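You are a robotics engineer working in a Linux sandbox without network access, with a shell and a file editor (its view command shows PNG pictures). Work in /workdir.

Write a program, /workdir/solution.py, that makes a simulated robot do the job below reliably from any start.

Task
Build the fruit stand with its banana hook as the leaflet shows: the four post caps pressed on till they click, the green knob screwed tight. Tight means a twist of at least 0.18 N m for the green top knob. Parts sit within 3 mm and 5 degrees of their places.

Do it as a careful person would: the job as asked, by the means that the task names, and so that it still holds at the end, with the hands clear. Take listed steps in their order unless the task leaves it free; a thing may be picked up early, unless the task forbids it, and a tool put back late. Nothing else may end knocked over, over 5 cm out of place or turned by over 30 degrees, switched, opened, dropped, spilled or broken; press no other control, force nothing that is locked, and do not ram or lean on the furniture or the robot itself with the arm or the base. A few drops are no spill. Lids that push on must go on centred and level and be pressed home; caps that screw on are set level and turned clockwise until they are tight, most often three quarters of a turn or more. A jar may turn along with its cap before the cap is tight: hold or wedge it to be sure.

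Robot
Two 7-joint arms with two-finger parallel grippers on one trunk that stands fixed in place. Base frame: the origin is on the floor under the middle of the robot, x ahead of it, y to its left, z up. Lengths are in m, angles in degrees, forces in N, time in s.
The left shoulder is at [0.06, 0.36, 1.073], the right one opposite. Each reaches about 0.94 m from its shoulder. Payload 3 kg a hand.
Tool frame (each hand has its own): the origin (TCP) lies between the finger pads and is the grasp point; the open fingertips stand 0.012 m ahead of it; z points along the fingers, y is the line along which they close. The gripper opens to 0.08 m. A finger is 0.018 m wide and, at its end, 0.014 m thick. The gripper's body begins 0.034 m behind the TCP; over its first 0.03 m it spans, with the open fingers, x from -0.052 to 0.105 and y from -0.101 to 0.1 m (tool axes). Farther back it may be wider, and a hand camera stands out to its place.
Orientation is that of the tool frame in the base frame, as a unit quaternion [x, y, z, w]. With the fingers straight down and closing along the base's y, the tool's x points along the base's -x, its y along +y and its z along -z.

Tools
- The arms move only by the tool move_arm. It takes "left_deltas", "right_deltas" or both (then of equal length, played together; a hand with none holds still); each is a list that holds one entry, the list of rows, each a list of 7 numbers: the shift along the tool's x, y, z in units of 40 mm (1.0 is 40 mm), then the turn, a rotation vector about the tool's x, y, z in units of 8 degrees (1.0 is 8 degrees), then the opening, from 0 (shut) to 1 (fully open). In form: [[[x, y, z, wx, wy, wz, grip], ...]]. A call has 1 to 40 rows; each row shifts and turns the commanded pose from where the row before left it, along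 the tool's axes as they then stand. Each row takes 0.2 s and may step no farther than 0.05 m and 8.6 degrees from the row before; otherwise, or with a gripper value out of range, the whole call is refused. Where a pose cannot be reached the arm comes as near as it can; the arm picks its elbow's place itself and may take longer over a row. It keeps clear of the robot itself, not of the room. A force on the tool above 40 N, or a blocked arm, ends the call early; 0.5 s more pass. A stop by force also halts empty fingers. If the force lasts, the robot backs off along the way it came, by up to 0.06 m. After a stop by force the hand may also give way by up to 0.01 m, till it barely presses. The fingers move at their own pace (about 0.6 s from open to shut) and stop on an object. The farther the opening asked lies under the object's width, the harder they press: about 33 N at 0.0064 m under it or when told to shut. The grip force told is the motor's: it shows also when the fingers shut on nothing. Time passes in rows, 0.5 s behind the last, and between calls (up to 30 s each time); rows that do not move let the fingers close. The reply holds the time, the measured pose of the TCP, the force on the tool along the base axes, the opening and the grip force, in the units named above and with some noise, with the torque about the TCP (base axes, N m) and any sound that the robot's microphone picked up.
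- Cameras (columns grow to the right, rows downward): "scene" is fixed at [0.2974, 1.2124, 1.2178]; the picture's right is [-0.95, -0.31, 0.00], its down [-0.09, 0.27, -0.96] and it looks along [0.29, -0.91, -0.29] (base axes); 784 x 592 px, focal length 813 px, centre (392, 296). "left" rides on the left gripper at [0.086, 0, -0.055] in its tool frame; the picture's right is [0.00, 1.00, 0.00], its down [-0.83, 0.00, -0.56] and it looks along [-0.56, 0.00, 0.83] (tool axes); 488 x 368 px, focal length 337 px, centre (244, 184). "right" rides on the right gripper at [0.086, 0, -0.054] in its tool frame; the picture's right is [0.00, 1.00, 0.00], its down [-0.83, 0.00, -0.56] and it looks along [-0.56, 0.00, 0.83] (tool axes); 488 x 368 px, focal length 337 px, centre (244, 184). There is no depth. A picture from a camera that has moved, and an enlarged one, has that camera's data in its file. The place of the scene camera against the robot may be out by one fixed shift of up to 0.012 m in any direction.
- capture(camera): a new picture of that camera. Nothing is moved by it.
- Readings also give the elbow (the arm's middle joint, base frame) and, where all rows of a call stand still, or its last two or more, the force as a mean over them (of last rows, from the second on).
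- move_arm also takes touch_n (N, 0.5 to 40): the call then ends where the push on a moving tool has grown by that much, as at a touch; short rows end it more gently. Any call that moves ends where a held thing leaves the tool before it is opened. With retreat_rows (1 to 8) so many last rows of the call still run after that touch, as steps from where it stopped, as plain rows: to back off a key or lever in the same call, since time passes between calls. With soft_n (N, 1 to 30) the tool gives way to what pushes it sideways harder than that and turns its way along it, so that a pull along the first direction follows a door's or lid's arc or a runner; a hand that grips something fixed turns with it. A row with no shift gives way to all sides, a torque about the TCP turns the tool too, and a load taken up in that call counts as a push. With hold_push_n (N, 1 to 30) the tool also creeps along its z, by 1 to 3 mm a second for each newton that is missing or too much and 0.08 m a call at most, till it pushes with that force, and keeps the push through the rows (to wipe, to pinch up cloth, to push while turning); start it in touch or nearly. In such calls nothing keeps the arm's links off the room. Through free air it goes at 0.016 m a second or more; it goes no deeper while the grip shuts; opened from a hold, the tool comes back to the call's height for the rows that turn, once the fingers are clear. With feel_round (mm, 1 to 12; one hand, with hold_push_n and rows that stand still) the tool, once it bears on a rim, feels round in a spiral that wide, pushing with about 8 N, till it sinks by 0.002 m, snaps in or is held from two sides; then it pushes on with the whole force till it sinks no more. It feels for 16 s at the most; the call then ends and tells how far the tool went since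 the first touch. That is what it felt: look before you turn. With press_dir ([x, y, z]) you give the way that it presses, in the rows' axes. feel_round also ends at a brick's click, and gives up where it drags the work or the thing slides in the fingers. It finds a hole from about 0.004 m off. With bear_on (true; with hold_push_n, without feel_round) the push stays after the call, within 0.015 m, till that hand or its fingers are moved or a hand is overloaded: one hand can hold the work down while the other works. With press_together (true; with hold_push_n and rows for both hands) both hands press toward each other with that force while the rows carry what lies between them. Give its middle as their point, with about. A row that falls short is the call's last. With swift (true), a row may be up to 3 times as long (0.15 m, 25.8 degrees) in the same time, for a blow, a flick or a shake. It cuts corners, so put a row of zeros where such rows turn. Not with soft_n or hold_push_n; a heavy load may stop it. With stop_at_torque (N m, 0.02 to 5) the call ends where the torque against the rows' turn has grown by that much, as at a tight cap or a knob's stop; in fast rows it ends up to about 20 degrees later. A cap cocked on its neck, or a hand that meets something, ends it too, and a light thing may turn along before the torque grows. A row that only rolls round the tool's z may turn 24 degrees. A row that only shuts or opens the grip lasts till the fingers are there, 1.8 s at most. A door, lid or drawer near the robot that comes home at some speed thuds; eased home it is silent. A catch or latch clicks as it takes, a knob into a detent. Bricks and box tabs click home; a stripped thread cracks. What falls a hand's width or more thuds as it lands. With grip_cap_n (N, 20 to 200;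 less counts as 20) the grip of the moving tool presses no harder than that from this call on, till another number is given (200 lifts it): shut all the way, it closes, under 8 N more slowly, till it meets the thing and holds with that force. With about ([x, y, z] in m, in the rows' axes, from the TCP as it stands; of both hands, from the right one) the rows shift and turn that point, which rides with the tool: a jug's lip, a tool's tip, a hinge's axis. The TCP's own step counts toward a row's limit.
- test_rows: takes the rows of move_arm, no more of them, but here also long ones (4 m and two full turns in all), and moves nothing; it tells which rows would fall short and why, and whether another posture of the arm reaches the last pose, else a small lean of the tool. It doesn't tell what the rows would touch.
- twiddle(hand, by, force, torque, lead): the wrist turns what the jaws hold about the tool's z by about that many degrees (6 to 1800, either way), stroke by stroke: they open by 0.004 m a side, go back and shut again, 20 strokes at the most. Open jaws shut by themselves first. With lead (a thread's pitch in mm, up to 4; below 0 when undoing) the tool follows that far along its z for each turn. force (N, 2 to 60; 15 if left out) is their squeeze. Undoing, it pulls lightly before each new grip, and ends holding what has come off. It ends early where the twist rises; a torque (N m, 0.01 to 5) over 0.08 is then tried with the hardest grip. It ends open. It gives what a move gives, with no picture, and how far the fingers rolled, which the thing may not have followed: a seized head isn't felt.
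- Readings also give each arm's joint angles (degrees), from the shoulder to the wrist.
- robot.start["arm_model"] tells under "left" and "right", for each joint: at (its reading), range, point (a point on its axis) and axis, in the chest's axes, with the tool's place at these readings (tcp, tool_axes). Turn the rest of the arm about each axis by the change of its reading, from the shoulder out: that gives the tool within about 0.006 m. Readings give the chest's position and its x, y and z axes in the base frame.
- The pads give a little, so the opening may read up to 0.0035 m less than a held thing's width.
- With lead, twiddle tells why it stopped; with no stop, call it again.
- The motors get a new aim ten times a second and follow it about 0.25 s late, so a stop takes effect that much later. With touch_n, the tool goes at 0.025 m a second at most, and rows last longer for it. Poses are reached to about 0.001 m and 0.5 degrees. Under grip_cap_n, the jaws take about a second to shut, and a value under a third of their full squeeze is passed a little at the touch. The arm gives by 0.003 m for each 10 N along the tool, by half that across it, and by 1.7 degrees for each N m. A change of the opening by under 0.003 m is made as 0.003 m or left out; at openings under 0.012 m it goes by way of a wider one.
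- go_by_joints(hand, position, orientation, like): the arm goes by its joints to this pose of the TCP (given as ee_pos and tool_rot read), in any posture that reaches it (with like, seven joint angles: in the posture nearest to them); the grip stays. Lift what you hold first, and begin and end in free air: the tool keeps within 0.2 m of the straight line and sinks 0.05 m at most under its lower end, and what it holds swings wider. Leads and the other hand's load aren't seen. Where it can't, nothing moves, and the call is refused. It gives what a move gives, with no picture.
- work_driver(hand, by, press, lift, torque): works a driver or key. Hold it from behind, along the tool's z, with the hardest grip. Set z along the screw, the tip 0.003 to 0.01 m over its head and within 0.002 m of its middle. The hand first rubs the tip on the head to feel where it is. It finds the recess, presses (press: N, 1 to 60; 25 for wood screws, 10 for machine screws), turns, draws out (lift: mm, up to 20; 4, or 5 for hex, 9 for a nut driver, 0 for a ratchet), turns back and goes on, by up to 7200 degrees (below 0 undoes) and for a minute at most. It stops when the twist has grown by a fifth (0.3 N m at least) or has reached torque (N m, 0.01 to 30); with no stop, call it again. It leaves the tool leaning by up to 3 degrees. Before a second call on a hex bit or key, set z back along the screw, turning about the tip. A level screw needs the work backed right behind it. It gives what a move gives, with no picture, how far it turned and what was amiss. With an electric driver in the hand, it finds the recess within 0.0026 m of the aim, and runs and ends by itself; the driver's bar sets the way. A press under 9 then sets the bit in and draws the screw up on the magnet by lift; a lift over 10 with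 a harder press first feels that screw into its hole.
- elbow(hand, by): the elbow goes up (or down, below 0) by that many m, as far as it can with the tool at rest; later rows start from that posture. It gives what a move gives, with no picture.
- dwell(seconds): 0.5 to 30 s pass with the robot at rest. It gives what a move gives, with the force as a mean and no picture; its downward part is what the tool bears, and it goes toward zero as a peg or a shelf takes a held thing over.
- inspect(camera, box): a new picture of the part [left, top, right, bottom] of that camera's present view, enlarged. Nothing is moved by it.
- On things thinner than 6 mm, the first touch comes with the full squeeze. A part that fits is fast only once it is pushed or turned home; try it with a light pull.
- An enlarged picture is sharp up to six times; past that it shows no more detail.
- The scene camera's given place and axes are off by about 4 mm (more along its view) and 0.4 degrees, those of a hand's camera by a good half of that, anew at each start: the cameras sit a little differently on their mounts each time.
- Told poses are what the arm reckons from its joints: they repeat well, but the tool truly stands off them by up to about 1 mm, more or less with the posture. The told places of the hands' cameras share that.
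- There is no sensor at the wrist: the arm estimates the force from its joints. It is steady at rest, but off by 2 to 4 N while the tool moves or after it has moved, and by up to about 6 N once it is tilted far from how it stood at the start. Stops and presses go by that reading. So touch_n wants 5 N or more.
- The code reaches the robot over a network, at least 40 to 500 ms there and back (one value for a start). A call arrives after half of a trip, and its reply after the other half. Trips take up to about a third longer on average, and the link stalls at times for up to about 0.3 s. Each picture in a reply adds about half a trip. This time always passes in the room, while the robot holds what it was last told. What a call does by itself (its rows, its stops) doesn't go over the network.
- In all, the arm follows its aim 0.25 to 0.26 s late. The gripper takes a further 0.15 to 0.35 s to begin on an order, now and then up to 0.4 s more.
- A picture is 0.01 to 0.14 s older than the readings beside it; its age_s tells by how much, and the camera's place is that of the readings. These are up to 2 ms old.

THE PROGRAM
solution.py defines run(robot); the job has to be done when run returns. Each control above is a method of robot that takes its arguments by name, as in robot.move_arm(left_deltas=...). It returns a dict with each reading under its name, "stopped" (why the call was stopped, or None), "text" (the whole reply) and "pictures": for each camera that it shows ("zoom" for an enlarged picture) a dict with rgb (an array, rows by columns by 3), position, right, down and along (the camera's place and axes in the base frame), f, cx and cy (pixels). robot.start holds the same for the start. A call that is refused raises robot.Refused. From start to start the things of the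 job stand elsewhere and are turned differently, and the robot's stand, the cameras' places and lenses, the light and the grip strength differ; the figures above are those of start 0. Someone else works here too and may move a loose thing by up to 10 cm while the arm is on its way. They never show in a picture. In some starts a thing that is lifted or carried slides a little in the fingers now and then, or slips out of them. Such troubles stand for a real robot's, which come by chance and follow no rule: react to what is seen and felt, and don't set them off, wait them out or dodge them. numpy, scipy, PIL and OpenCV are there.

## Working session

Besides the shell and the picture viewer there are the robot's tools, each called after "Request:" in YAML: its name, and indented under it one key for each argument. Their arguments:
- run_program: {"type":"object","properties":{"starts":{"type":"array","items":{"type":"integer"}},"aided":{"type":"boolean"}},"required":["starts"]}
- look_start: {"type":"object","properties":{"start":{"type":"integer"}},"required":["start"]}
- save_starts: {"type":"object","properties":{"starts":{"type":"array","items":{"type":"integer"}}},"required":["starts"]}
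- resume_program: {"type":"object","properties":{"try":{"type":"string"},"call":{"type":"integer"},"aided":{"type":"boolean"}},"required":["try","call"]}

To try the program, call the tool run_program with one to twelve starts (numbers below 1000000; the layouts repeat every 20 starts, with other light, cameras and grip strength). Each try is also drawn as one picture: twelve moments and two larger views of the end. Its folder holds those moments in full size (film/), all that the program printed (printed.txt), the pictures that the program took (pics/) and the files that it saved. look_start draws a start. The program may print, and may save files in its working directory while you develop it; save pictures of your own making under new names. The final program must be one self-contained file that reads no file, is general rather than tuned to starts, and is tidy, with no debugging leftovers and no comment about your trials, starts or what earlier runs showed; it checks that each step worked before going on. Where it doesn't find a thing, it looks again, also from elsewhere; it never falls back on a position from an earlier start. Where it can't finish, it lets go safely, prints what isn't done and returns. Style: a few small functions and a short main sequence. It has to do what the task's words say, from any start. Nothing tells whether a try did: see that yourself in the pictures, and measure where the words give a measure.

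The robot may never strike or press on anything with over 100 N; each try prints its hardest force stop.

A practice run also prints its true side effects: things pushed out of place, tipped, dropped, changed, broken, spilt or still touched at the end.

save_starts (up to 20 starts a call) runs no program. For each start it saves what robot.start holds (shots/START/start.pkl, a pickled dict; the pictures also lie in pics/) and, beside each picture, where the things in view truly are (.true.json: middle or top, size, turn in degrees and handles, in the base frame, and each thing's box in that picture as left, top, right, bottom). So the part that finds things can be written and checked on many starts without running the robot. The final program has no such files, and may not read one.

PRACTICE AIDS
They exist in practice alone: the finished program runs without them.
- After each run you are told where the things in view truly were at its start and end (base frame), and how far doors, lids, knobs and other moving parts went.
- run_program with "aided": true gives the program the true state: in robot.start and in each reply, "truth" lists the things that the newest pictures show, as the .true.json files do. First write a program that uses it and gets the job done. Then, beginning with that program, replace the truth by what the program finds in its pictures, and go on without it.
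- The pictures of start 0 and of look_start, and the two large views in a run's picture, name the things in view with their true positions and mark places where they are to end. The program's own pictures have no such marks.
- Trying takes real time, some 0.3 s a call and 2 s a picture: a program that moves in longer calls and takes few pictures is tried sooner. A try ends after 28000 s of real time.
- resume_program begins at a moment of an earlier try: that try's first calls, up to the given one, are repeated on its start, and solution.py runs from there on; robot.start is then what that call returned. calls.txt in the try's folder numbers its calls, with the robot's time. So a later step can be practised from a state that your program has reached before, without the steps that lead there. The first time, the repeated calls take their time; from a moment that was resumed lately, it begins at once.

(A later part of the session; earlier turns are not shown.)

Request:
run_program:
  starts: [19]

```text
start 19: the program ran to its end; ended at 67 s after 29 calls; force stops 0; side effects: none; picture: runs/007_start19/film.png
truly, at the start (base frame, m): bamboo base with posts middle [0.788, 0.02, 0.788], turned -96.0 degrees; long dark board middle [0.867, 0.325, 0.765], turned -90.0 degrees; floor slat middle [0.713, 0.325, 0.755], turned -90.0 degrees; long dark board middle [0.829, 0.325, 0.765], turned -90.0 degrees; floor slat middle [0.669, 0.325, 0.755], turned -90.0 degrees; long dark board middle [0.791, 0.325, 0.765], turned -90.0 degrees; floor slat middle [0.625, 0.325, 0.755], turned -90.0 degrees; long dark board middle [0.753, 0.325, 0.765], turned -90.0 degrees; floor slat middle [0.581, 0.325, 0.755], turned -90.0 degrees; end board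 with hand slot middle [0.865, -0.235, 0.782], turned -90.0 degrees; notched bearer middle [0.705, -0.165, 0.758], turned -90.0 degrees; end board with hand slot middle [0.825, -0.235, 0.782], turned -90.0 degrees; notched bearer middle [0.705, -0.21, 0.758], turned -90.0 degrees; mast middle [0.845, -0.385, 0.873], turned -90.0 degrees; banana hook arm middle [0.703, -0.265, 0.76], turned -90.0 degrees; green top knob middle [0.615, -0.365, 0.761], turned -90.0 degrees
truly, at the end (base frame, m): bamboo base with posts middle [0.788, 0.02, 0.788], turned -96.0 degrees; long dark board middle [0.867, 0.325, 0.765], turned -90.0 degrees; floor slat middle [0.713, 0.325, 0.755], turned -90.0 degrees; long dark board middle [0.829, 0.325, 0.765], turned -90.0 degrees; floor slat middle [0.669, 0.325, 0.755], turned -90.0 degrees; long dark board middle [0.791, 0.325, 0.765], turned -90.0 degrees; floor slat middle [0.625, 0.325, 0.755], turned -90.0 degrees; long dark board middle [0.753, 0.325, 0.765], turned -90.0 degrees; floor slat middle [0.581, 0.325, 0.755], turned -90.0 degrees; end board with hand slot middle [0.865, -0.235, 0.782], turned -90.0 degrees; notched bearer middle [0.705, -0.165, 0.758], turned -90.0 degrees; end board with hand slot middle [0.825, -0.235, 0.782], turned -90.0 degrees; notched bearer middle [0.705, -0.21, 0.758], turned -90.0 degrees; mast middle [0.845, -0.385, 0.873], turned -90.0 degrees; banana hook arm middle [0.703, -0.265, 0.76], turned -90.0 degrees; green top knob middle [0.615, -0.365, 0.761], turned -90.0 degrees
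50.05174946784973
[0.09 0.11] [ 82.13  -0.84 -54.32] [ 0.02 -0.02  0.12]
[0.1  0.12] [ 89.15   3.9  -52.35] [-0.31  0.08  0.05]
base [787.4  20.9 740. ] -6.0
bearer [ 704.7 -210.   747.3] -0.1
bearer [ 704.8 -164.9  747.4] 0.0
slat [580.4 325.5 748.6] 90.1
slat [624.3 325.5 748.5] 90.1
slat [668.2 325.4 749. ] 90.0
slat [712.3 325.7 748.7] 90.1
end board [ 825.  -235.1  747.4] 90.0
end board [ 857.8 -236.6  743.8] 99.9
long board [752.7 325.7 748.4] 90.1
long board [790.5 325.7 748.2] 90.1
long board [828.6 325.7 748.1] 90.1
long board [867.  325.9 747.6] 90.0
cap [ 692.4 -400.1  745.6] -0.6
cap [ 692.2 -335.4  746.7] 0.2
cap [ 757.6 -400.2  746.2] 0.4
cap [ 757.7 -335.4  746.5] 0.0
mast [ 845.1 -385.2  746.2] 88.3
hook arm [ 722.8 -265.   747.1] -0.0
knob [ 614.5 -364.8  745.8] 0.1
```

```bash
cd /workdir; ls; ls dev runs; cat dev/build.sh; cat dev/geo.py dev/shapes.py
```

```text
dev
pics
runs
shots
solution.py
start0
dev:
arm.py
build.sh
cell.py
geo.py
hooks.py
m0.py
main.py
mont.py
shapes.py
t1.py
t2.py
t3.py
t4.py
t5.py
tri.py
util.py
vis.py

runs:
002_start13
003_start0
004_start13
005_start16
006_start16
007_start19
cd /workdir/dev; cat geo.py shapes.py vis.py arm.py cell.py $(ls steps.py 2>/dev/null) ${1:-main.py} hooks.py > ../solution.py; cd ..; python3 -c "import solution"
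import copy
import functools
import itertools
from dataclasses import dataclass

import cv2
import numpy as np
from scipy.spatial.transform import Rotation


# ---------------------------------------------------------------- geometry (mm, degrees)

def pose(at=(0, 0, 0), yaw=0.0, turn=(0, 0, 0)):
    """A 4x4 pose: the rotation vector `turn`, then `yaw` about z, then the shift `at`."""
    T = np.eye(4)
    T[:3, :3] = (Rotation.from_rotvec([0, 0, yaw], degrees=True) * Rotation.from_rotvec(turn, degrees=True)).as_matrix()
    T[:3, 3] = at
    return T


inv = np.linalg.inv
norm = np.linalg.norm


def apply(T, points):
    return np.asarray(points, float) @ T[:3, :3].T + T[:3, 3]


def unit(v):
    return v / np.maximum(norm(v, axis=-1, keepdims=True), 1e-9)


def rotvec(T):
    return Rotation.from_matrix(T[:3, :3]).as_rotvec(degrees=True)


def yaw_of(T):
    return np.degrees(np.arctan2(T[1, 0] - T[0, 1], T[0, 0] + T[1, 1]))


def box(x, y, z):
    """A box from three ranges; a single number stands for a width around zero."""
    return np.array([sorted(r) if np.ndim(r) else (-r / 2, r / 2) for r in (x, y, z)], float).T


def carve(block, *holes):
    """The boxes that remain of a block when the holes are cut out of it."""
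    blocks = [block]
    for hole in holes:
        kept = []
        for b in blocks:
            if np.any(b[0] >= hole[1]) or np.any(b[1] <= hole[0]):
                kept.append(b)
                continue
            b = b.copy()
            for axis, side in itertools.product((2, 0, 1), (0, 1)):
                if b[0, axis] < hole[side, axis] < b[1, axis]:
                    kept.append(b.copy())
                    kept[-1][1 - side, axis] = b[side, axis] = hole[side, axis]
        blocks = kept
    return blocks


def gap(boxes, points):
    """Signed distance of each point from the nearest box."""
    d = np.maximum(boxes[:, 0] - points[:, None], points[:, None] - boxes[:, 1])
    return (norm(np.maximum(d, 0), axis=2) + np.minimum(d.max(2), 0)).min(1)


def hidden(boxes, eye, points):
    """Which points lie behind one of the boxes, seen from the eye."""
    ray = (eye - points)[:, None] + 1e-9
    a, b = (boxes[:, 0] - points[:, None]) / ray, (boxes[:, 1] - points[:, None]) / ray
    enter, leave = np.minimum(a, b).max(2), np.maximum(a, b).min(2)
    return ((leave > np.maximum(enter, 0)) & (leave < 1)).any(1)


class Shape:
    """A solid of boxes and convex turned bodies (x, y, [(radius, z), ...]), with its edges sampled."""

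    def __init__(self, boxes=(), turned=(), bevel=0.0, step=4.0):
        self.bevel = bevel
        self.blocks = np.reshape(boxes, (-1, 2, 3))
        ring = np.exp(2j * np.pi * np.arange(48) / 48)
        self.turned, cores = [], []
        for x, y, profile in turned:
            self.turned.append(np.array([(x + r * c.real, y + r * c.imag, z) for r, z in profile for c in ring]))
            for ((r0, z0), (r1, z1)), c in itertools.product(zip(profile, profile[1:]), ring[2:12:4]):
                if z1 - z0 > 2:
                    cores.append(box(2 * c.real * min(r0, r1), 2 * c.imag * min(r0, r1), (z0, z1)) + (x, y, 0))
        self.boxes = np.reshape([*self.blocks, *cores], (-1, 2, 3))
        self.edges = self.sample_edges(step) if len(self.blocks) else np.zeros((0, 4, 3))
        self.points = np.vstack([self.edges[:, 0], *(body[::4] for body in self.turned)])
        self.bounds = np.array([self.points.min(0), self.points.max(0)])
        self.corners = np.array(list(itertools.product(*self.bounds.T)))

    def sample_edges(self, step):
        """Per sample: point, tangent and the normals of the two faces that meet there."""
        found = {}
        for b, axis, i, j in itertools.product(self.blocks, range(3), (0, 1), (0, 1)):
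            t, u, v = np.roll(np.eye(3), -axis, 0)
            length = b[1, axis] - b[0, axis]
            n = max(round(length / step), min(2, round(length / 2)))
            along = b[0, axis] + (np.arange(n) + 0.5) * length / max(n, 1)
            points = along[:, None] * t + b[i] * u + b[j] * v
            quadrants = [(su * u, sv * v) for su in (-1, 1) for sv in (-1, 1)]
            solid = np.array([gap(self.blocks, points + 0.05 * (p + q)) < 0 for p, q in quadrants]).T
            for point, s in zip(points, solid):
                if s.sum() == 1:
                    p, q = quadrants[s.argmax()]
                    found[tuple((point / 1.5).round())] = point, t, -p, -q
        return np.array(list(found.values()))

    def outline(self, eye):
        """Edge points as seen from the eye, their tangents and the way out of the solid at each."""
        p, t, a, b = self.edges.transpose(1, 0, 2)
        ray = unit(eye - p)
        front_a, front_b = (a * ray).sum(1) > 0, (b * ray).sum(1) > 0
        rim = front_a != front_b
        side = unit(np.cross(t, ray))
        side *= np.sign((side * (a + b)).sum(1))[:, None]
        out = np.where(rim[:, None], side, unit(a + b))
        seen = (front_a | front_b) & (abs((t * ray).sum(1)) < 0.97)
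        rows = [v[seen] for v in (p + self.bevel * (out - a - b), t, out)]
        for body in self.turned:
            middle = body.mean(0)
            axes = np.linalg.svd((middle - eye)[None])[2]
            local = (body - eye) @ axes.T
            hull = body[cv2.convexHull((1e3 * local[:, 1:] / local[:, :1]).astype(np.float32), returnPoints=False)[:, 0]]
            chord = np.roll(hull, -1, 0) - hull
            flat = norm(chord @ axes[1:].T, axis=1)
            run = np.concatenate([[0], np.cumsum(flat)])
            at = np.linspace(0, run[-1], max(30, int(run[-1] / 2)), endpoint=False)
            k = np.searchsorted(run, at, "right") - 1
            q = hull[k] + chord[k] * ((at - run[k]) / flat[k])[:, None]
            side = unit(np.cross(chord[k], eye - q))
            side *= np.sign((side * (q - middle)).sum(1))[:, None]
            rows = [np.concatenate(v) for v in zip(rows, (q, unit(chord[k]), side))]
        return rows


class Thing:
    """A shape at a pose; `kind` is set for the parts of the kit."""

    def __init__(self, shape, T, kind=None):
        self.shape, self.T, self.kind = shape, T, kind


def clearance(solid, things, enough=30.0):
    """The least distance between a solid and the things, counted up to `enough`."""
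    least = enough
    for thing in things:
        for a, b in ((solid, thing), (thing, solid)):
            points = apply(inv(a.T) @ b.T, b.shape.points)
            near = points[np.all((points > a.shape.bounds[0] - least) & (points < a.shape.bounds[1] + least), 1)]
            if len(near):
                least = min(least, gap(a.shape.boxes, near).min())
    return least


# ---------------------------------------------------------------- the kit
# Each part's frame lies under its middle, with x along its length. The base's lies under the crate's middle.

TABLE, MAT, PLATE, POST_TOP = 740.0, 748.0, 20.0, 89.0
POSTS = [(85.3 * sx, 112.4 * sy) for sx in (1, -1) for sy in (1, -1)]
SOCKET_X, SOCKET_TOP = 127.0, 55.7
GROOVE_Y = (60.3, -60.3)
NOTCH_X = (54.0, 18.0, -18.0, -54.0)


def base_shape():
    boxes = carve(box((-102, 148), 260.3, (0, PLATE)), *(box(142, 15.4, (14, 30)) + (0, y, 0) for y in GROOVE_Y))
    boxes += carve(box(40.5, 48, (PLATE, SOCKET_TOP)) + (SOCKET_X, 0, 0), box(22.8, 22.8, (0, 99)) + (SOCKET_X, 0, 0))
    for x, y in POSTS:
        slots = box(9.4, -np.sign(y) * np.array([6, 20]), (0, 99)), box(-np.sign(x) * np.array([6, 20]), 9.4, (0, 99))
        boxes += [b + (x, y, 0) for b in carve(box(26, 26, (PLATE, POST_TOP)), *slots)]
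    return Shape(boxes, [(x, y, [(4, POST_TOP), (4, 95), (3, 97)]) for x, y in POSTS], step=6.0)


@functools.cache
def hand_shape(opening):
    """The gripper in its tool frame: fingers, palm, camera and wrist."""
    fingers = [box(20, side * (opening / 2 + np.array(y)), z) for side in (1, -1)
               for y, z in (((0, 14), (-11, 12)), ((7, 20), (-18, -11)), ((13, 27), (-34, -18)))]
    body = [box(42, 202, (-60, -34)), box(62, 204, (-110, -60)), box((-52, -30), 34, (-98, -56)),
            box((30, 80), 12, (-100, -60)), box((72, 105), 28, (-75, -38)), box(92, (-100, 92), (-150, -110)),
            box(100, 100, (-260, -150))]
    return Shape(fingers + body, step=9.0)


@dataclass(frozen=True, eq=False)
class Kind:
    """One kind of part: how it looks, how it is held and how it goes in."""
    name: str
    count: int
    shape: Shape
    colour: str
    footprint: np.ndarray    # a box that the part fills
    turns: tuple = (0, 180)  # turns about z that leave it the same
    width: float = 0         # between the fingers
    grip_z: float = 0        # height of the TCP over its foot
    grip_x: tuple = (0,)     # places along it for the TCP, best first
    depth: float = 0         # how far it travels in its guide


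QUARTERS = (0, 90, 180, 270)
ROUND = tuple(range(0, 360, 30))
BASE = Kind("base", 1, base_shape(), "light", box((-102, 148), 260, (15, 20)), (0,))
BEARER = Kind("bearer", 2, Shape(carve(box(140, 14, (0, 21)), *(box(19.5, 20, (14, 30)) + (x, 0, 0) for x in NOTCH_X))),
              "dark", box(140, 14, (0, 14)), width=14, grip_z=20.5, grip_x=(0, 36, -36), depth=6)
SLAT = Kind("slat", 4, Shape([box(208, 18, (0, 14))], bevel=1.0),
            "light", box(208, 18, (0, 14)), width=18, grip_z=14.5, grip_x=(0, 15, -15, 30, -30), depth=7)
END_BOARD = Kind("end board", 2, Shape([box(155, 8, (0, 68))], bevel=1.0),
                 "light", box(155, 8, (26, 68)), width=8, grip_z=67, grip_x=(0, 15, -15, 30, -30), depth=69)
LONG_BOARD = Kind("long board", 4, Shape([box(209, 8, (0, 34))], bevel=1.0),
                  "dark", box(209, 8, (12, 34)), width=8, grip_z=34, grip_x=(0, 15, -15, 37, -37), depth=69)
CAP = Kind("cap", 4, Shape(turned=[(0, 0, [(16, 0), (16, 13.1), (12, 18.2), (7, 20.3), (0, 21)])]),
           "dark", box(28, 28, (0, 13)), ROUND, width=32, grip_z=14.5, depth=8)
MAST = Kind("mast", 1, Shape([box(22, 22, (0, 220)), box(13, 13, (220, 239.5))],
                             [(0, 0, [(2.9, 239.5), (2.9, 250), (2, 251)])], bevel=1.0),
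            "light", box(22, 22, (45, 130)), QUARTERS, width=13, grip_z=234, depth=SOCKET_TOP - PLATE)
HOOK_ARM = Kind("hook arm", 1, Shape(carve(box((-100, 16), 26, (0, 20)), box(14, 14, (-1, 30)))),
                "light", box((-100, 16), 26, (0, 20)), (0,), width=26, grip_z=17, grip_x=(-35, -50), depth=19.5)
KNOB = Kind("knob", 1, Shape(turned=[(0, 0, [(12, 0), (12, 13)]),
                                     (0, 0, [(12, 13), (16, 16.3), (16, 22.8), (14.6, 25.4), (13.3, 26.7), (0, 27)])]),
            "green", box(28, 28, (16, 24)), ROUND, width=32, grip_z=20, depth=11)
PARTS = (BEARER, SLAT, END_BOARD, LONG_BOARD, CAP, MAST, HOOK_ARM, KNOB)
```

```bash
cd /workdir; cat dev/vis.py dev/arm.py
```

```text
# ---------------------------------------------------------------- seeing

def camera_pose(picture):
    T = pose(1000 * np.asarray(picture["position"]))
    T[:3, :3] = Rotation.from_matrix(np.transpose([picture[k] for k in ("right", "down", "along")])).as_matrix()
    return T


def chroma(rgb):
    log = np.log(cv2.GaussianBlur(np.asarray(rgb, np.float32), (0, 0), 1.0) + 4)
    return log[..., :2] - log[..., 1:], log.mean(2)


def white_of(picture):
    """The tint of the table top, which serves as white."""
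    tint, light = chroma(picture["rgb"])
    pale = tint[..., 1] < 0.3
    return np.median(tint[pale & (light >= np.percentile(light[pale], 85))], 0)


class View:
    """A picture with its camera's pose; `blockers` are the robot's hands as they stood."""

    def __init__(self, picture, T, white, blockers):
        self.image = cv2.GaussianBlur(np.asarray(picture["rgb"], np.float32), (0, 0), 0.7)
        self.f, self.centre = picture["f"], np.array([picture["cx"], picture["cy"]]) - 0.5
        self.T, self.white, self.blockers = T, white, blockers

    @property
    def eye(self):
        return self.T[:3, 3]

    def colours(self):
        red, yellow = np.moveaxis(chroma(self.image)[0] - self.white, 2, 0)
        wood = (red > 0.05) & (red + yellow > 0.3)
        return {"light": wood & (yellow > 1.45 * red), "dark": wood & (yellow <= 1.45 * red),
                "green": (red < -0.2) & (yellow > 0.2), "mat": (red < -0.1) & (yellow < 0.15)}

    def project(self, points):
        local = apply(inv(self.T), points)
        return self.centre + self.f * local[..., :2] / np.maximum(local[..., 2:], 1)

    def shows(self, points, things=()):
        """Which points lie in the picture with neither a hand nor one of the things before them."""
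        uv = self.project(points)
        shown = np.all((uv > 3) & (uv < np.array(self.image.shape[1::-1]) - 4), 1)
        for thing in (*things, *self.blockers):
            back = inv(thing.T)
            eye, local = apply(back, self.eye), apply(back, points)
            test = np.flatnonzero(shown)
            if gap(thing.shape.bounds[None], eye[None])[0] > 0:
                test = test[hidden(thing.shape.bounds[None], eye, local[test])]
            shown[test] = ~hidden(thing.shape.boxes, eye, local[test])
        return shown

    def edges(self, thing, others):
        """Points and tangents of the thing's edges that show in this view."""
        p, t, out = thing.shape.outline(apply(inv(thing.T), self.eye))
        p, t, out = apply(thing.T, p), t @ thing.T[:3, :3].T, out @ thing.T[:3, :3].T
        shown = self.shows(p + (0.2 + thing.shape.bevel / 2) * out + 1.5 * unit(self.eye - p), {thing, *others})
        return p[shown], t[shown]

    def measure(self, p, t, reach):
        """For each model edge: its normal, the offsets and strengths of picture edges near it, and mm a pixel."""
        uv = self.project(p)
        along = unit(self.project(p + 0.1 * t) - uv)
        across = along[:, ::-1] * (1, -1)
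        normal = unit(np.cross(t, self.eye - p))
        rate = ((self.project(p + 0.1 * normal) - uv) * across).sum(1) / 0.1
        span = int(np.clip(reach * np.median(abs(rate)), 3, 50)) + 2
        steps = np.arange(-span, span + 1)
        profile = 0
        for k in (-3, -1.5, 0, 1.5, 3):
            grid = (uv[:, None] + k * along[:, None] + steps[:, None] * across[:, None]).astype(np.float32)
            profile = profile + cv2.remap(self.image, grid, None, cv2.INTER_CUBIC, borderMode=cv2.BORDER_REPLICATE) / 5
        change = (profile[:, 2:] - profile[:, :-2]) / 2
        grey = change.mean(2, keepdims=True)
        slope = np.sqrt(grey[..., 0] ** 2 + 4 * ((change - grey) ** 2).mean(2))
        before, here, after = slope[:, :-2], slope[:, 1:-1], slope[:, 2:]
        peak = (here > before) & (here >= after)
        offset = steps[2:-2] + peak * 0.5 * (after - before) / np.maximum(2 * here - before - after, 1e-6)
        strength = peak * here ** 2 / (here ** 2 + (0.025 * (25 + profile[:, 2:-2].mean(2))) ** 2)
        best = np.argsort(-strength, 1)[:, :5]
        offset, strength = np.take_along_axis(offset, best, 1), np.take_along_axis(strength, best, 1)
        return normal, offset / rate[:, None], strength, 1 / abs(rate)


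def freedom(members, shift, turn, frame=None):
    """An unknown rigid motion of some things or views, with its spread along and about the axes of a frame.

    Without a frame, each member moves in its own."""
    sigma = np.maximum(np.hstack([np.broadcast_to(shift, 3), np.broadcast_to(turn, 3)]), 1e-3)
    return {m: m.T if frame is None else frame for m in members}, sigma


def fit(views, things, freedoms, others=(), reach=4.0):
    """Move things and views within their freedoms till the things' edges lie on those in the pictures.

    Returns for each thing the share of its edges that match, in the direction of edges that matches least."""
    home = {m: m.T for frames, _ in freedoms for m in frames}
    sigma = np.hstack([s for _, s in freedoms])
    x = np.zeros(len(sigma))
    for widths in (reach * np.array([0.6, 0.45, 0.3, 0.2]), reach * np.array([0.15, 0.1, 0, 0])):
        rows = []
        for view, (index, thing) in itertools.product(views, enumerate(things)):
            p, t = view.edges(thing, [*things, *others])
            if not len(p):
                continue
            normal, offset, strength, pixel = view.measure(p, t, max(2.5 * widths[0], 1.5))
            J = np.zeros((len(p), len(freedoms), 6))
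            for k, (frames, _) in enumerate(freedoms):
                for member, sign in ((thing, 1), (view, -1)):
                    if member in frames:
                        n = normal @ frames[member][:3, :3]
                        J[:, k] += sign * np.hstack([n, np.radians(np.cross(apply(inv(frames[member]), p), n))])
            J = J.reshape(len(p), -1)
            group = 3 * index + abs(t @ thing.T[:3, :3]).argmax(1) * (len(thing.shape.blocks) > 0)
            rows.append((J, offset + (J @ x)[:, None], strength, pixel, group))
        if not rows:
            return dict.fromkeys(things, 0.0)
        J, offset, strength, pixel, group = map(np.concatenate, zip(*rows))
        for width in np.repeat(widths, 3):
            tolerance = np.hypot(width, 0.15 + 0.5 * pixel)
            miss = offset - (J @ x)[:, None]
            weight = strength * np.exp(-0.5 * (miss / tolerance[:, None]) ** 2)
            total = weight.sum(1)
            trust = 0.25 / (total + 0.15) / tolerance ** 2
            H = (J.T * trust * total) @ J + np.diag(sigma ** -2)
            x = x + np.linalg.solve(H, J.T @ (trust * (weight * miss).sum(1)) - x / sigma ** 2)
        for member, T in home.items():
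            for (frames, _), step in zip(freedoms, x.reshape(-1, 6)):
                if member in frames:
                    T = frames[member] @ pose(step[:3], turn=step[3:]) @ inv(frames[member]) @ T
            member.T = T
    seen = np.bincount(group, minlength=3 * len(things)).reshape(-1, 3)
    matched = np.bincount(group, weight.max(1) > 0.2, 3 * len(things)).reshape(-1, 3)
    overall = matched.sum(1) / (seen.sum(1) + 3)
    return dict(zip(things, ((matched + 3 * overall[:, None]) / (seen + 3)).min(1)))


CELL = 2.0
GRID = np.stack(np.meshgrid(np.arange(500, 980, CELL), np.arange(-560, 560, CELL)), -1)


def occupancy(views, colour, heights):
    """A map of the bench: how many of the views show that colour at all these heights."""
    votes, count = 0, 0
    for view in views:
        filled, known = True, True
        for z in heights:
            points = np.dstack([GRID, np.full(GRID.shape[:2], z)])
            uv = view.project(points).astype(np.float32)
            filled = filled & (cv2.remap(view.colours[colour].astype(np.uint8), uv, None, cv2.INTER_NEAREST) > 0)
            coarse = points[::4, ::4]
            shown = view.shows(coarse.reshape(-1, 3)).reshape(coarse.shape[:2])
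            known = known & shown.repeat(4, 0).repeat(4, 1)
        votes, count = votes + (filled & known), count + known
    return (votes / np.maximum(count, 1)).astype(np.float32)


def proposals(views, kind, floor, count):
    """Poses at which a patch of the kind's colour has the size of its footprint, best first."""
    low, high = kind.footprint
    chart = occupancy(views, kind.colour, floor + np.linspace(low[2] + 1, high[2] - 1, 3))
    length, width = np.round((high - low)[:2] / CELL).astype(int) - 1 | 1
    size, middle = int(np.hypot(*chart.shape)), (np.array(chart.shape[::-1]) - 1) / 2
    best, best_yaw = np.zeros_like(chart), np.zeros_like(chart)
    for yaw in range(0, 180 if kind.turns != ROUND else 1, 3):
        A = cv2.getRotationMatrix2D(tuple(middle), yaw, 1) + np.array([[0, 0, size / 2 - middle[0]], [0, 0, size / 2 - middle[1]]])
        turned = cv2.warpAffine(chart, A, (size, size))
        sides, ends = cv2.blur(turned, (length, 3)), cv2.blur(turned, (3, width))
        around = [np.roll(band, way * (extent // 2 + 4), axis)
                  for band, extent, axis in ((sides, width, 0), (ends, length, 1)) for way in (1, -1)]
        score = cv2.blur(turned, (length, width)) - 0.7 * np.max(around, 0) - 0.3 * np.mean(around, 0)
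        score = cv2.warpAffine(score, A, chart.shape[::-1], flags=cv2.WARP_INVERSE_MAP | cv2.INTER_LINEAR)
        best_yaw[score > best] = yaw
        best = np.maximum(best, score)
    for _ in range(count):
        cell = np.unravel_index(best.argmax(), best.shape)
        if best[cell] < 0.25:
            return
        T = pose((*GRID[cell], floor), best_yaw[cell])
        local = (GRID - GRID[cell]) @ T[:2, :2]
        best[np.all(abs(local) < (high - low)[:2] / 2 + 8, 2)] = 0
        yield T


def find(views, kind, count, known):
    """Up to `count` things of this kind in the views, clear of the known things."""
    floor, found = TABLE if kind is BASE else MAT - 1, []
    for T in proposals(views, kind, floor, count + 3):
        tries = []
        for turn in {BASE: QUARTERS, HOOK_ARM: (0, 180), MAST: (0, 30, 60)}.get(kind, (0,)):
            thing = Thing(kind.shape, T @ pose(yaw=turn) @ pose(-kind.footprint.mean(0) * (1, 1, 0)), kind)
            copies = [copy.copy(view) for view in views]
            for reach in (6, 3):
                own = freedom([thing], (6, 6, 0 if kind is BASE else 3), (0, 0, 0 if kind.turns == ROUND else 6))
                share = fit(copies, [thing], [own, *(freedom([v], 1.5, 0.15) for v in copies)], known + found, reach)[thing]
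            tries.append((share, thing))
        share, thing = max(tries, key=lambda pair: pair[0])
        if share > 0.4 and clearance(thing, known + found) > -2 and len(found) < count:
            found.append(thing)
    return found


# ---------------------------------------------------------------- the arms

DOWN = pose(turn=(0, 180, 0))
REACH = 714.0


class Setback(Exception):
    """A step did not work, and may be tried again."""


def up(height):
    return pose((0, 0, height))


def lean(angle):
    return pose(turn=(0, angle, 0))


class Arm:
    def __init__(self, robot, side):
        self.robot, self.side, self.sign = robot, side, 1 if side == "left" else -1
        self.opening, self.held, self.in_hand = 80.0, None, None
        self.read(robot.start)
        self.picture = robot.start["pictures"][side]
        self.mount = inv(self.T) @ camera_pose(self.picture)
        self.white = white_of(self.picture)

    def read(self, reply):
        self.reply = reply
        self.T = pose(1000 * np.asarray(reply[self.side + "_ee_pos"]))
        self.T[:3, :3] = Rotation.from_quat(reply[self.side + "_tool_rot"]).as_matrix()
        self.width = 1000 * reply[self.side + "_grip_width"]
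        if self.held:
            self.held.T = self.T @ self.in_hand

    def hand(self, T=None, opening=None):
        return Thing(hand_shape(round(self.width if opening is None else opening)), self.T if T is None else T)

    def heading(self, T):
        """The tool's yaw, counted within the turn that this wrist can make."""
        return (yaw_of(T @ DOWN) + 70 * self.sign + 180) % 360 - 180 - 70 * self.sign

    def reaches(self, T):
        arm = apply(T, (0, 0, -207)) - (60, 360 * self.sign, 1073)
        along = arm @ T[:3, 2]
        wrist = np.hypot(norm(arm - along * T[:3, 2]) - 88, along)
        return wrist < REACH and abs(self.heading(T) + 70 * self.sign) < 135

    def blend(self, A, B, shift, turn):
        """The pose with these shares of the shift and of the turn from A to B."""
        yaws = self.heading(A), self.heading(B)
        a, b = (rotvec(pose(yaw=-yaw) @ T @ DOWN) for yaw, T in zip(yaws, (A, B)))
        return pose(A[:3, 3] + shift * (B - A)[:3, 3], yaws[0] + turn * (yaws[1] - yaws[0]), a + turn * (b - a)) @ DOWN

    def line(self, A, B, step=35.0):
        angle = abs(self.heading(B) - self.heading(A)) + np.degrees(norm(B[:3, 2] - A[:3, 2]))
        n = int(max(norm((B - A)[:3, 3]) / step, angle / 8)) + 1
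        return [self.blend(A, B, k / n, k / n) for k in range(1, n + 1)]

    def rows(self, poses):
        steps = [inv(A) @ B for A, B in zip([self.T, *poses], poses)]
        return [[*map(float, D[:3, 3] / 40), *map(float, rotvec(D) / 8), float(self.opening / 80)] for D in steps]

    def follow(self, poses, **options):
        """Run through the poses; returns why the arm stopped early, or None."""
        rows = self.rows(poses)
        for first in range(0, len(rows), 40):
            self.read(self.robot.move_arm(**{self.side + "_deltas": [rows[first:first + 40]]}, **options))
            if self.reply["stopped"]:
                return self.reply["stopped"]
        return None

    def go(self, *goals, step=35.0, **options):
        poses = [T for A, B in zip([self.T, *goals], goals) for T in self.line(A, B, step)]
        return self.follow(poses + poses[-1:], **options)

    def grip(self, opening):
        self.opening = min(opening, 80.0)
        self.follow([self.T])

    def aimed(self, target, yaw, tilt, distance):
        """The tool's pose from which its camera looks at the target."""
        camera = pose(target, yaw) @ DOWN @ lean(tilt) @ pose(turn=rotvec(self.mount)) @ up(-distance)
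        return camera @ inv(self.mount)


def move_both(arms, paths, **options):
    reply = arms[0].robot.move_arm(**{arm.side + "_deltas": [arm.rows(path)] for arm, path in zip(arms, paths)}, **options)
    for arm in arms:
        arm.read(reply)
    return reply["stopped"]
```

```bash
cd /workdir; cat dev/cell.py dev/main.py dev/hooks.py dev/util.py dev/mont.py
```

```text
# ---------------------------------------------------------------- the bench

class Bench:
    """The robot and all that it knows: the stand as far as it is built, and the loose parts."""

    def __init__(self, robot):
        self.robot = robot
        self.arms = Arm(robot, "left"), Arm(robot, "right")
        self.stand, self.loose = [], []

    @property
    def base(self):
        return self.stand[0]

    def other(self, arm):
        return self.arms[arm is self.arms[0]]

    def built(self, kind):
        return [thing for thing in self.stand if thing.kind is kind]

    def obstacles(self, *excepted):
        return [thing for thing in self.stand + self.loose if thing not in excepted]

    def look(self, arm, points=None):
        """A view from this arm's camera, enlarged round the points if there are any."""
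        hands = [a.hand() for a in self.arms]
        view = View(arm.picture, arm.T @ arm.mount, arm.white, hands)
        size = np.array(view.image.shape[1::-1])
        uv = np.clip(view.project(points), 0, size) if points is not None else np.array([0 * size, size])
        half = size * np.clip(np.max(np.ptp(uv, axis=0) / size), 0.2, 1) / 2
        middle = np.clip((uv.min(0) + uv.max(0)) / 2, half, size - half)
        if half[0] > 0.45 * size[0]:
            picture = self.robot.capture(camera=arm.side)["pictures"][arm.side]
        else:
            corners = [int(v) for v in (*(middle - half), *(middle + half))]
            picture = self.robot.inspect(camera=arm.side, box=corners)["pictures"]["zoom"]
        return View(picture, view.T, arm.white, hands)

    def route(self, arm, goal):
        """Poses that lead up, across and down to the goal, clear of all that is known."""
        things = self.obstacles(arm.held) + [self.other(arm).hand()]

        def room(T):
            solids = [arm.hand(T)] + ([Thing(arm.held.shape, T @ arm.in_hand)] if arm.held else [])
            return min(clearance(solid, things) for solid in solids) - 8 * (not arm.reaches(T))

        wanted, options = min(20, room(arm.T) - 1, room(goal) - 1), []
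        for rise, (first, last) in itertools.product((0, 25, 50, 80, 120, 170), ((0, 1), (0.5, 1), (0, 0.5))):
            height = max(arm.T[2, 3], goal[2, 3]) + rise
            A, B = (up(height - T[2, 3]) @ T for T in (arm.T, goal))
            way = [arm.T, A, arm.blend(A, B, first, 0), arm.blend(A, B, last, 1), B, goal]
            poses = [T for P, Q in zip(way, way[1:]) if not np.allclose(P, Q, atol=1e-6) for T in arm.line(P, Q)]
            options.append((min(map(room, poses), default=wanted), poses))
            if options[-1][0] >= wanted:
                break
        return max(options, key=lambda option: option[0])[1]

    def travel(self, arm, goal):
        stopped = arm.follow(self.route(arm, goal) + [goal])
        if stopped:
            raise Setback(f"the {arm.side} arm stopped on its way: {stopped}")

    def stand_by(self, arm, target=(650, 0, 800), tilt=-22):
        """Bring this arm aside, with its camera on the work."""
        goal = arm.aimed(target, -55 * arm.sign, tilt, 520)
        if norm((goal - arm.T)[:3, 3]) > 30 or norm(rotvec(inv(goal) @ arm.T)) > 3:
            self.travel(arm, goal)

    def tour(self, shift=0):
        """Views of the whole bench, three from each hand."""
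        views = {}
        for arm in self.arms:
            self.stand_by(self.other(arm))
            views[arm] = []
            for x, y, yaw, distance in ((740, 300, 0, 450), (760, 240, 90, 450), (720, 0, 45, 430)):
                self.travel(arm, arm.aimed((x - shift, y * arm.sign, MAT), -yaw * arm.sign, 0, distance + 2 * shift))
                views[arm].append(self.look(arm))
        self.stand_by(self.arms[1])
        return views

    def calibrate(self, views):
        """Correct the cameras' mounts, so that all views agree on where things are."""
        things = self.stand + self.loose
        before = {arm: own[0].T for arm, own in views.items()}
        for reach in (4, 2):
            freedoms = [freedom(own, 3, 0.3) for own in views.values()]
            freedoms += [freedom([thing], (3, 3, 0 if thing.kind is BASE else 1), (0, 0, 2)) for thing in things]
            fit(sum(views.values(), []), things, freedoms, reach=reach)
        for arm, own in views.items():
            arm.mount = arm.mount @ inv(before[arm]) @ own[0].T

    def survey(self):
        """Find the base and all parts that are not built in yet."""
        for shift in (0, 30):
            views = self.tour(shift)
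            every = sum(views.values(), [])
            bases = find(every, BASE, 1, [])
            if not bases:
                continue
            self.move_stand(bases[0].T) if self.stand else self.stand.append(bases[0])
            self.loose = []
            for kind in PARTS:
                self.loose += find(every, kind, kind.count - len(self.built(kind)), self.obstacles())
            self.calibrate(views)
            if len(self.stand + self.loose) == 1 + sum(kind.count for kind in PARTS):
                return
        if not self.stand:
            raise Setback("the base is not to be seen")

    def move_stand(self, T):
        motion = T @ inv(self.base.T)
        for thing in self.stand:
            thing.T = motion @ thing.T


def run(robot):
    bench = Bench(robot)
    m=[a.mount for a in bench.arms]
    t=_tm.time()
    bench.survey()
    print(_tm.time()-t)
    for a,b in zip(bench.arms,m): print(a.white,a.mount[:3,3],rotvec(inv(b)@a.mount))
    for t in bench.stand+bench.loose: print(t.kind.name,apply(t.T,t.shape.bounds.mean(0)*(1,1,0)).round(1),yaw_of(t.T).round(1))


# ---- development hooks
import pickle as _pk, time as _tm
np.set_printoptions(precision=2, suppress=True, linewidth=200)
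_LOG = []
_fit = fit
_SAVE = [True]
def _name(t): return t.kind.name if t.kind else 'hand'
def fit(views, things, freedoms, others=(), reach=4.0):
    before = [t.T for t in things]
    r = _fit(views, things, freedoms, others, reach)
    if _SAVE[0]:
        _LOG.append(dict(views=[(v.id, v.T) for v in views], things=[(_name(t), t.T, b, r[t]) for t, b in zip(things, before)],
                         others=[(_name(t), t.T) for t in others if t not in things], call=_CALLS[0]))
    return r
_find = find
def find(*a):
    _SAVE[0] = False
    try: return _find(*a)
    finally: _SAVE[0] = True
_VIEWS = []
_CALLS = [0]
_look = Bench.look
def _look2(self, arm, points=None):
    v = _look(self, arm, points)
    v.id = len(_VIEWS)
    _VIEWS.append(dict(call=_CALLS[0], side=arm.side, T=v.T, f=v.f, centre=v.centre, white=v.white, hands=[(a.T, a.width) for a in self.arms]))
    return v
Bench.look = _look2
class _Spy:
    def __init__(s, robot): s.r = robot; s.start = robot.start; s.Refused = robot.Refused; s.out = open('trace.txt', 'w')
    def __getattr__(s, name):
        def call(**k):
            _CALLS[0] += 1
            r = getattr(s.r, name)(**k)
            if name not in ('capture', 'inspect'):
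                side = 'left' if 'left_deltas' in k or k.get('hand') == 'left' else 'right'
                extra = [l for l in r['text'].split('\n') if not l.startswith(('t:', 'left_', 'right_', 'chest', 'left joints', 'right joints'))]
                print(_CALLS[0], name, side, {a: (len(b[0]) if 'deltas' in a else b) for a, b in k.items()}, r.get(side + '_ee_pos'), 'F', r.get(side + '_wrist_force'), 'w', r.get(side + '_grip_width'), r.get(side + '_joint angles'), r['stopped'] or '', *extra, file=s.out, flush=True)
            return r
        return call
_SPY = []
def dbg(*a): print('#', _CALLS[0], *a, file=_SPY[0].out, flush=True)
_run = run
def run(robot):
    _SPY.append(_Spy(robot))
    try: _run(_SPY[0])
    finally: _pk.dump((_VIEWS, _LOG), open('log.pkl', 'wb'))
    for _ in range(0): print()
import pickle,glob,json,sys
from PIL import Image
def draw(view,things,others=(),scale=2,col=(255,0,255)):
    im=cv2.resize(view.rgb.astype(np.uint8),None,fx=scale,fy=scale,interpolation=cv2.INTER_CUBIC)
    for th in things:
        p,t,o,r=view.visible(th,[*things,*others])
        for u in view.project(p): cv2.circle(im,tuple(np.round(((u+.5)*scale-.5)*16).astype(int)),16,col,-1,cv2.LINE_AA,4)
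    return im
def sheet(ims,cols,name='/workdir/pics/m.png'):
    h=max(i.shape[0] for i in ims);w=max(i.shape[1] for i in ims)
    M=np.zeros((h*((len(ims)+cols-1)//cols),w*cols,3),np.uint8)
    for k,i in enumerate(ims): M[(k//cols)*h:(k//cols)*h+i.shape[0],(k%cols)*w:(k%cols)*w+i.shape[1]]=i
    Image.fromarray(M).save(name)
np.set_printoptions(precision=2,suppress=True,linewidth=200)
def edge_stats(pairs,shape,minn=8):
    """pairs: (view, thing, others). Per straight edge of the shape, its offset."""
    E=shape.edges; acc={}
    for view,th,others in pairs:
        p,t,o,r=view.visible(th,others)
        if not len(p): continue
        n,off,st,px=view.measure(p,t,2.0)
        k=(st*np.exp(-.5*(off/1.2)**2)).argmax(1);off=off[np.arange(len(k)),k];st=st[np.arange(len(k)),k]
        pl=apply(inv(th.T),p);nl=n@th.T[:3,:3];tl=t@th.T[:3,:3]
        for a,b,c,d,s,q in zip(pl,nl,tl,off,st,px):
            if not len(E): continue
            e=E[norm(E[:,0]-a,axis=1).argmin()]
            if norm(e[0]-a)>1.5 or s<.3 or abs(c@e[1])<.99: continue
            acc.setdefault(tuple(e[0]*(1-e[1]))+tuple(e[1]),[]).append((b,d,q))
    # plane offsets: unknown per (axis, coordinate)
    keys={};rows=[]
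    for k,v in acc.items():
        for b,d,q in v:
            rows.append(([(keys.setdefault((ax,round(k[ax],2)),len(keys)),b[ax]) for ax in range(3) if not k[3+ax]],d,q))
    A=np.zeros((len(rows),len(keys)));y=np.array([r[1] for r in rows]);q=np.array([r[2] for r in rows])
    for i,r in enumerate(rows):
        for j,c in r[0]:A[i,j]=c
    x=np.zeros(len(keys))
    for s in(1,.6,.4,.3,.3,.3):
        w=1/(1+((y-A@x)/s)**2)/(q+.3)**2;x=np.linalg.solve((A.T*w)@A+.3*np.eye(len(keys)),A.T@(w*y))
    for ax in range(3):
        print('xyz'[ax],' '.join(f'{k[1]}>{k[1]+x[j]:.2f}({int((A[:,j]**2).sum())})' for k,j in sorted(keys.items()) if k[0]==ax))
HAND=Shape([box((-11,11),(36,56),(-13,12.5)),box((-11,11),(-56,-36),(-13,12.5)),box(24,(44,70),(-40,0)),box(24,(-70,-44),(-40,0))])
def hand_of(l):
    T=pose(l['p']*1000);T[:3,:3]=l['R'];return T
def bundle(log,things,iters=8,planes=True,useee=False,fs=.01,vs=(.5,.05),off=1.5,free=(3,3,1e-3,1e-3,1e-3,1),w0=2.0,show=True):
    views=[View(l['pic'],[Thing(HAND,hand_of(l))] if 'p' in l else []) for l in log]
    if useee:
        for v,l in zip(views,log): v.T[:3,3]=apply(hand_of(l),[85.5,0,-54.8])
    T0=[v.T.copy() for v in views];f0=[v.f for v in views];B0=[t.T.copy() for t in things]
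    keys={};sig=[]
    def key(k,s):
        if k not in keys: keys[k]=len(keys);sig.append(s)
        return keys[k]
    ci={s:[key((s,i),q) for i,q in enumerate([3,3,3,.4,.4,.4,fs,off,off,off])] for s in sorted({l['side'] for l in log})}
    vi=[[key((n,i),vs[i//3]) for i in range(6)] for n in range(len(log))]
    ti=[[key(('t',n,i),free[i]) for i in range(6)] for n in range(len(things))]
    for th in things:
        for e in th.shape.edges:
            for ax in range(3):
                if not e[1][ax]: key((id(th.shape),ax,round(e[0][ax],2)),.7 if planes else 1e-3)
    x=np.zeros(len(keys));sig_=np.array(sig)
    for it in range(iters):
        for v,l,T,f,j in zip(views,log,T0,f0,vi):
            c=x[ci[l['side']]];v.T=pose(c[7:])@T@pose(c[:3]+x[j[:3]],turn=c[3:6]+x[j[3:]]);v.f=f*(1+c[6])
        for th,B,j in zip(things,B0,ti): th.T=B@pose(x[j[:3]],turn=x[j[3:]])
        width=w0*.65**it
        H=np.diag(sig_**-2);g=-x/sig_**2;cnt=np.zeros(len(x));rs=[]
        for v,l,j in zip(views,log,vi):
            for th,tj in zip(things,ti):
                p,t,o,r=v.visible(th,things)
                if not len(p):continue
                n,of,st,px=v.measure(p,t,max(2,2.5*width))
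                pc=apply(inv(v.T),p);nc=n@v.T[:3,:3];pl=apply(inv(th.T),p);nl=n@th.T[:3,:3];tl=t@th.T[:3,:3]
                J=np.zeros((len(p),len(x)));Jc=-np.hstack([nc,np.radians(np.cross(pc,nc))])
                J[:,j]=Jc;J[:,ci[l['side']]]=np.hstack([Jc,(nc[:,:2]*pc[:,:2]).sum(1)[:,None],-n]);J[:,tj]=np.hstack([nl,np.radians(np.cross(pl,nl))])
                P=np.zeros_like(J);E=th.shape.edges;ok=np.ones(len(p))
                if len(E):
                    d=norm(E[None,:,0]-pl[:,None],axis=2)+5*(abs(tl@E[:,1].T)<.999);k=d.argmin(1)
                    for i,e in enumerate(E[k]):
                        if d[i,k[i]]>1.6: ok[i]=0;continue
                        for ax in range(3):
                            if not e[1][ax]:P[i,keys[(id(th.shape),ax,round(e[0][ax],2))]]=nl[i,ax]
                J+=P;miss=of-(P@x)[:,None];tol=np.hypot(width,.1+.5*px)
                w=st*np.exp(-.5*(miss/tol[:,None])**2)*ok[:,None];tot=w.sum(1);tr=.25/(tot+.15)/tol**2
                H+=(J.T*tr*tot)@J;g+=J.T@(tr*(w*miss).sum(1));cnt+=(P**2).T@(tot>.2);rs+=list(((w*miss).sum(1)/(tot+1e-9)/px)[tot>.2])
        x=x+np.linalg.solve(H,g)
    sd=np.sqrt(np.diag(inv(H)))
    print('rms px',np.std(rs).round(3),len(rs))
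    for s in ci: print(s,'mount',x[ci[s][:6]],'f%',(x[ci[s][6]]*100).round(2),'off',x[ci[s][7:]],'sd',sd[ci[s]])
    print('view resid',np.std([x[j] for j in vi],0))
    for th in things: print(th.T[:3,3],yaw_of(th.T).round(2),end=' | ')
    print()
    if planes:
      for sh in {id(t.shape):t.shape for t in things}.values():
        for ax in range(3): print('xyz'[ax],' '.join(f'{k[2]}>{k[2]+x[j]:.2f}({int(cnt[j])})' for k,j in sorted((k,j) for k,j in keys.items() if k[:2]==(id(sh),ax)) if cnt[j]>3))
    return views,np.array([x[j] for j in vi])
import sys
from PIL import Image
def mont(files,out,cols,scale=1):
    ims=[Image.open(f).convert('RGB') for f in files]
    w=int(max(i.width for i in ims)*scale); h=int(max(i.height for i in ims)*scale)
    M=Image.new('RGB',(w*cols,h*((len(ims)+cols-1)//cols)))
    for k,i in enumerate(ims): M.paste(i.resize((int(i.width*scale),int(i.height*scale)),Image.LANCZOS),((k%cols)*w,(k//cols)*h))
    M.save(out)
if __name__=='__main__': mont(sys.argv[4:],sys.argv[1],int(sys.argv[2]),float(sys.argv[3]))
```

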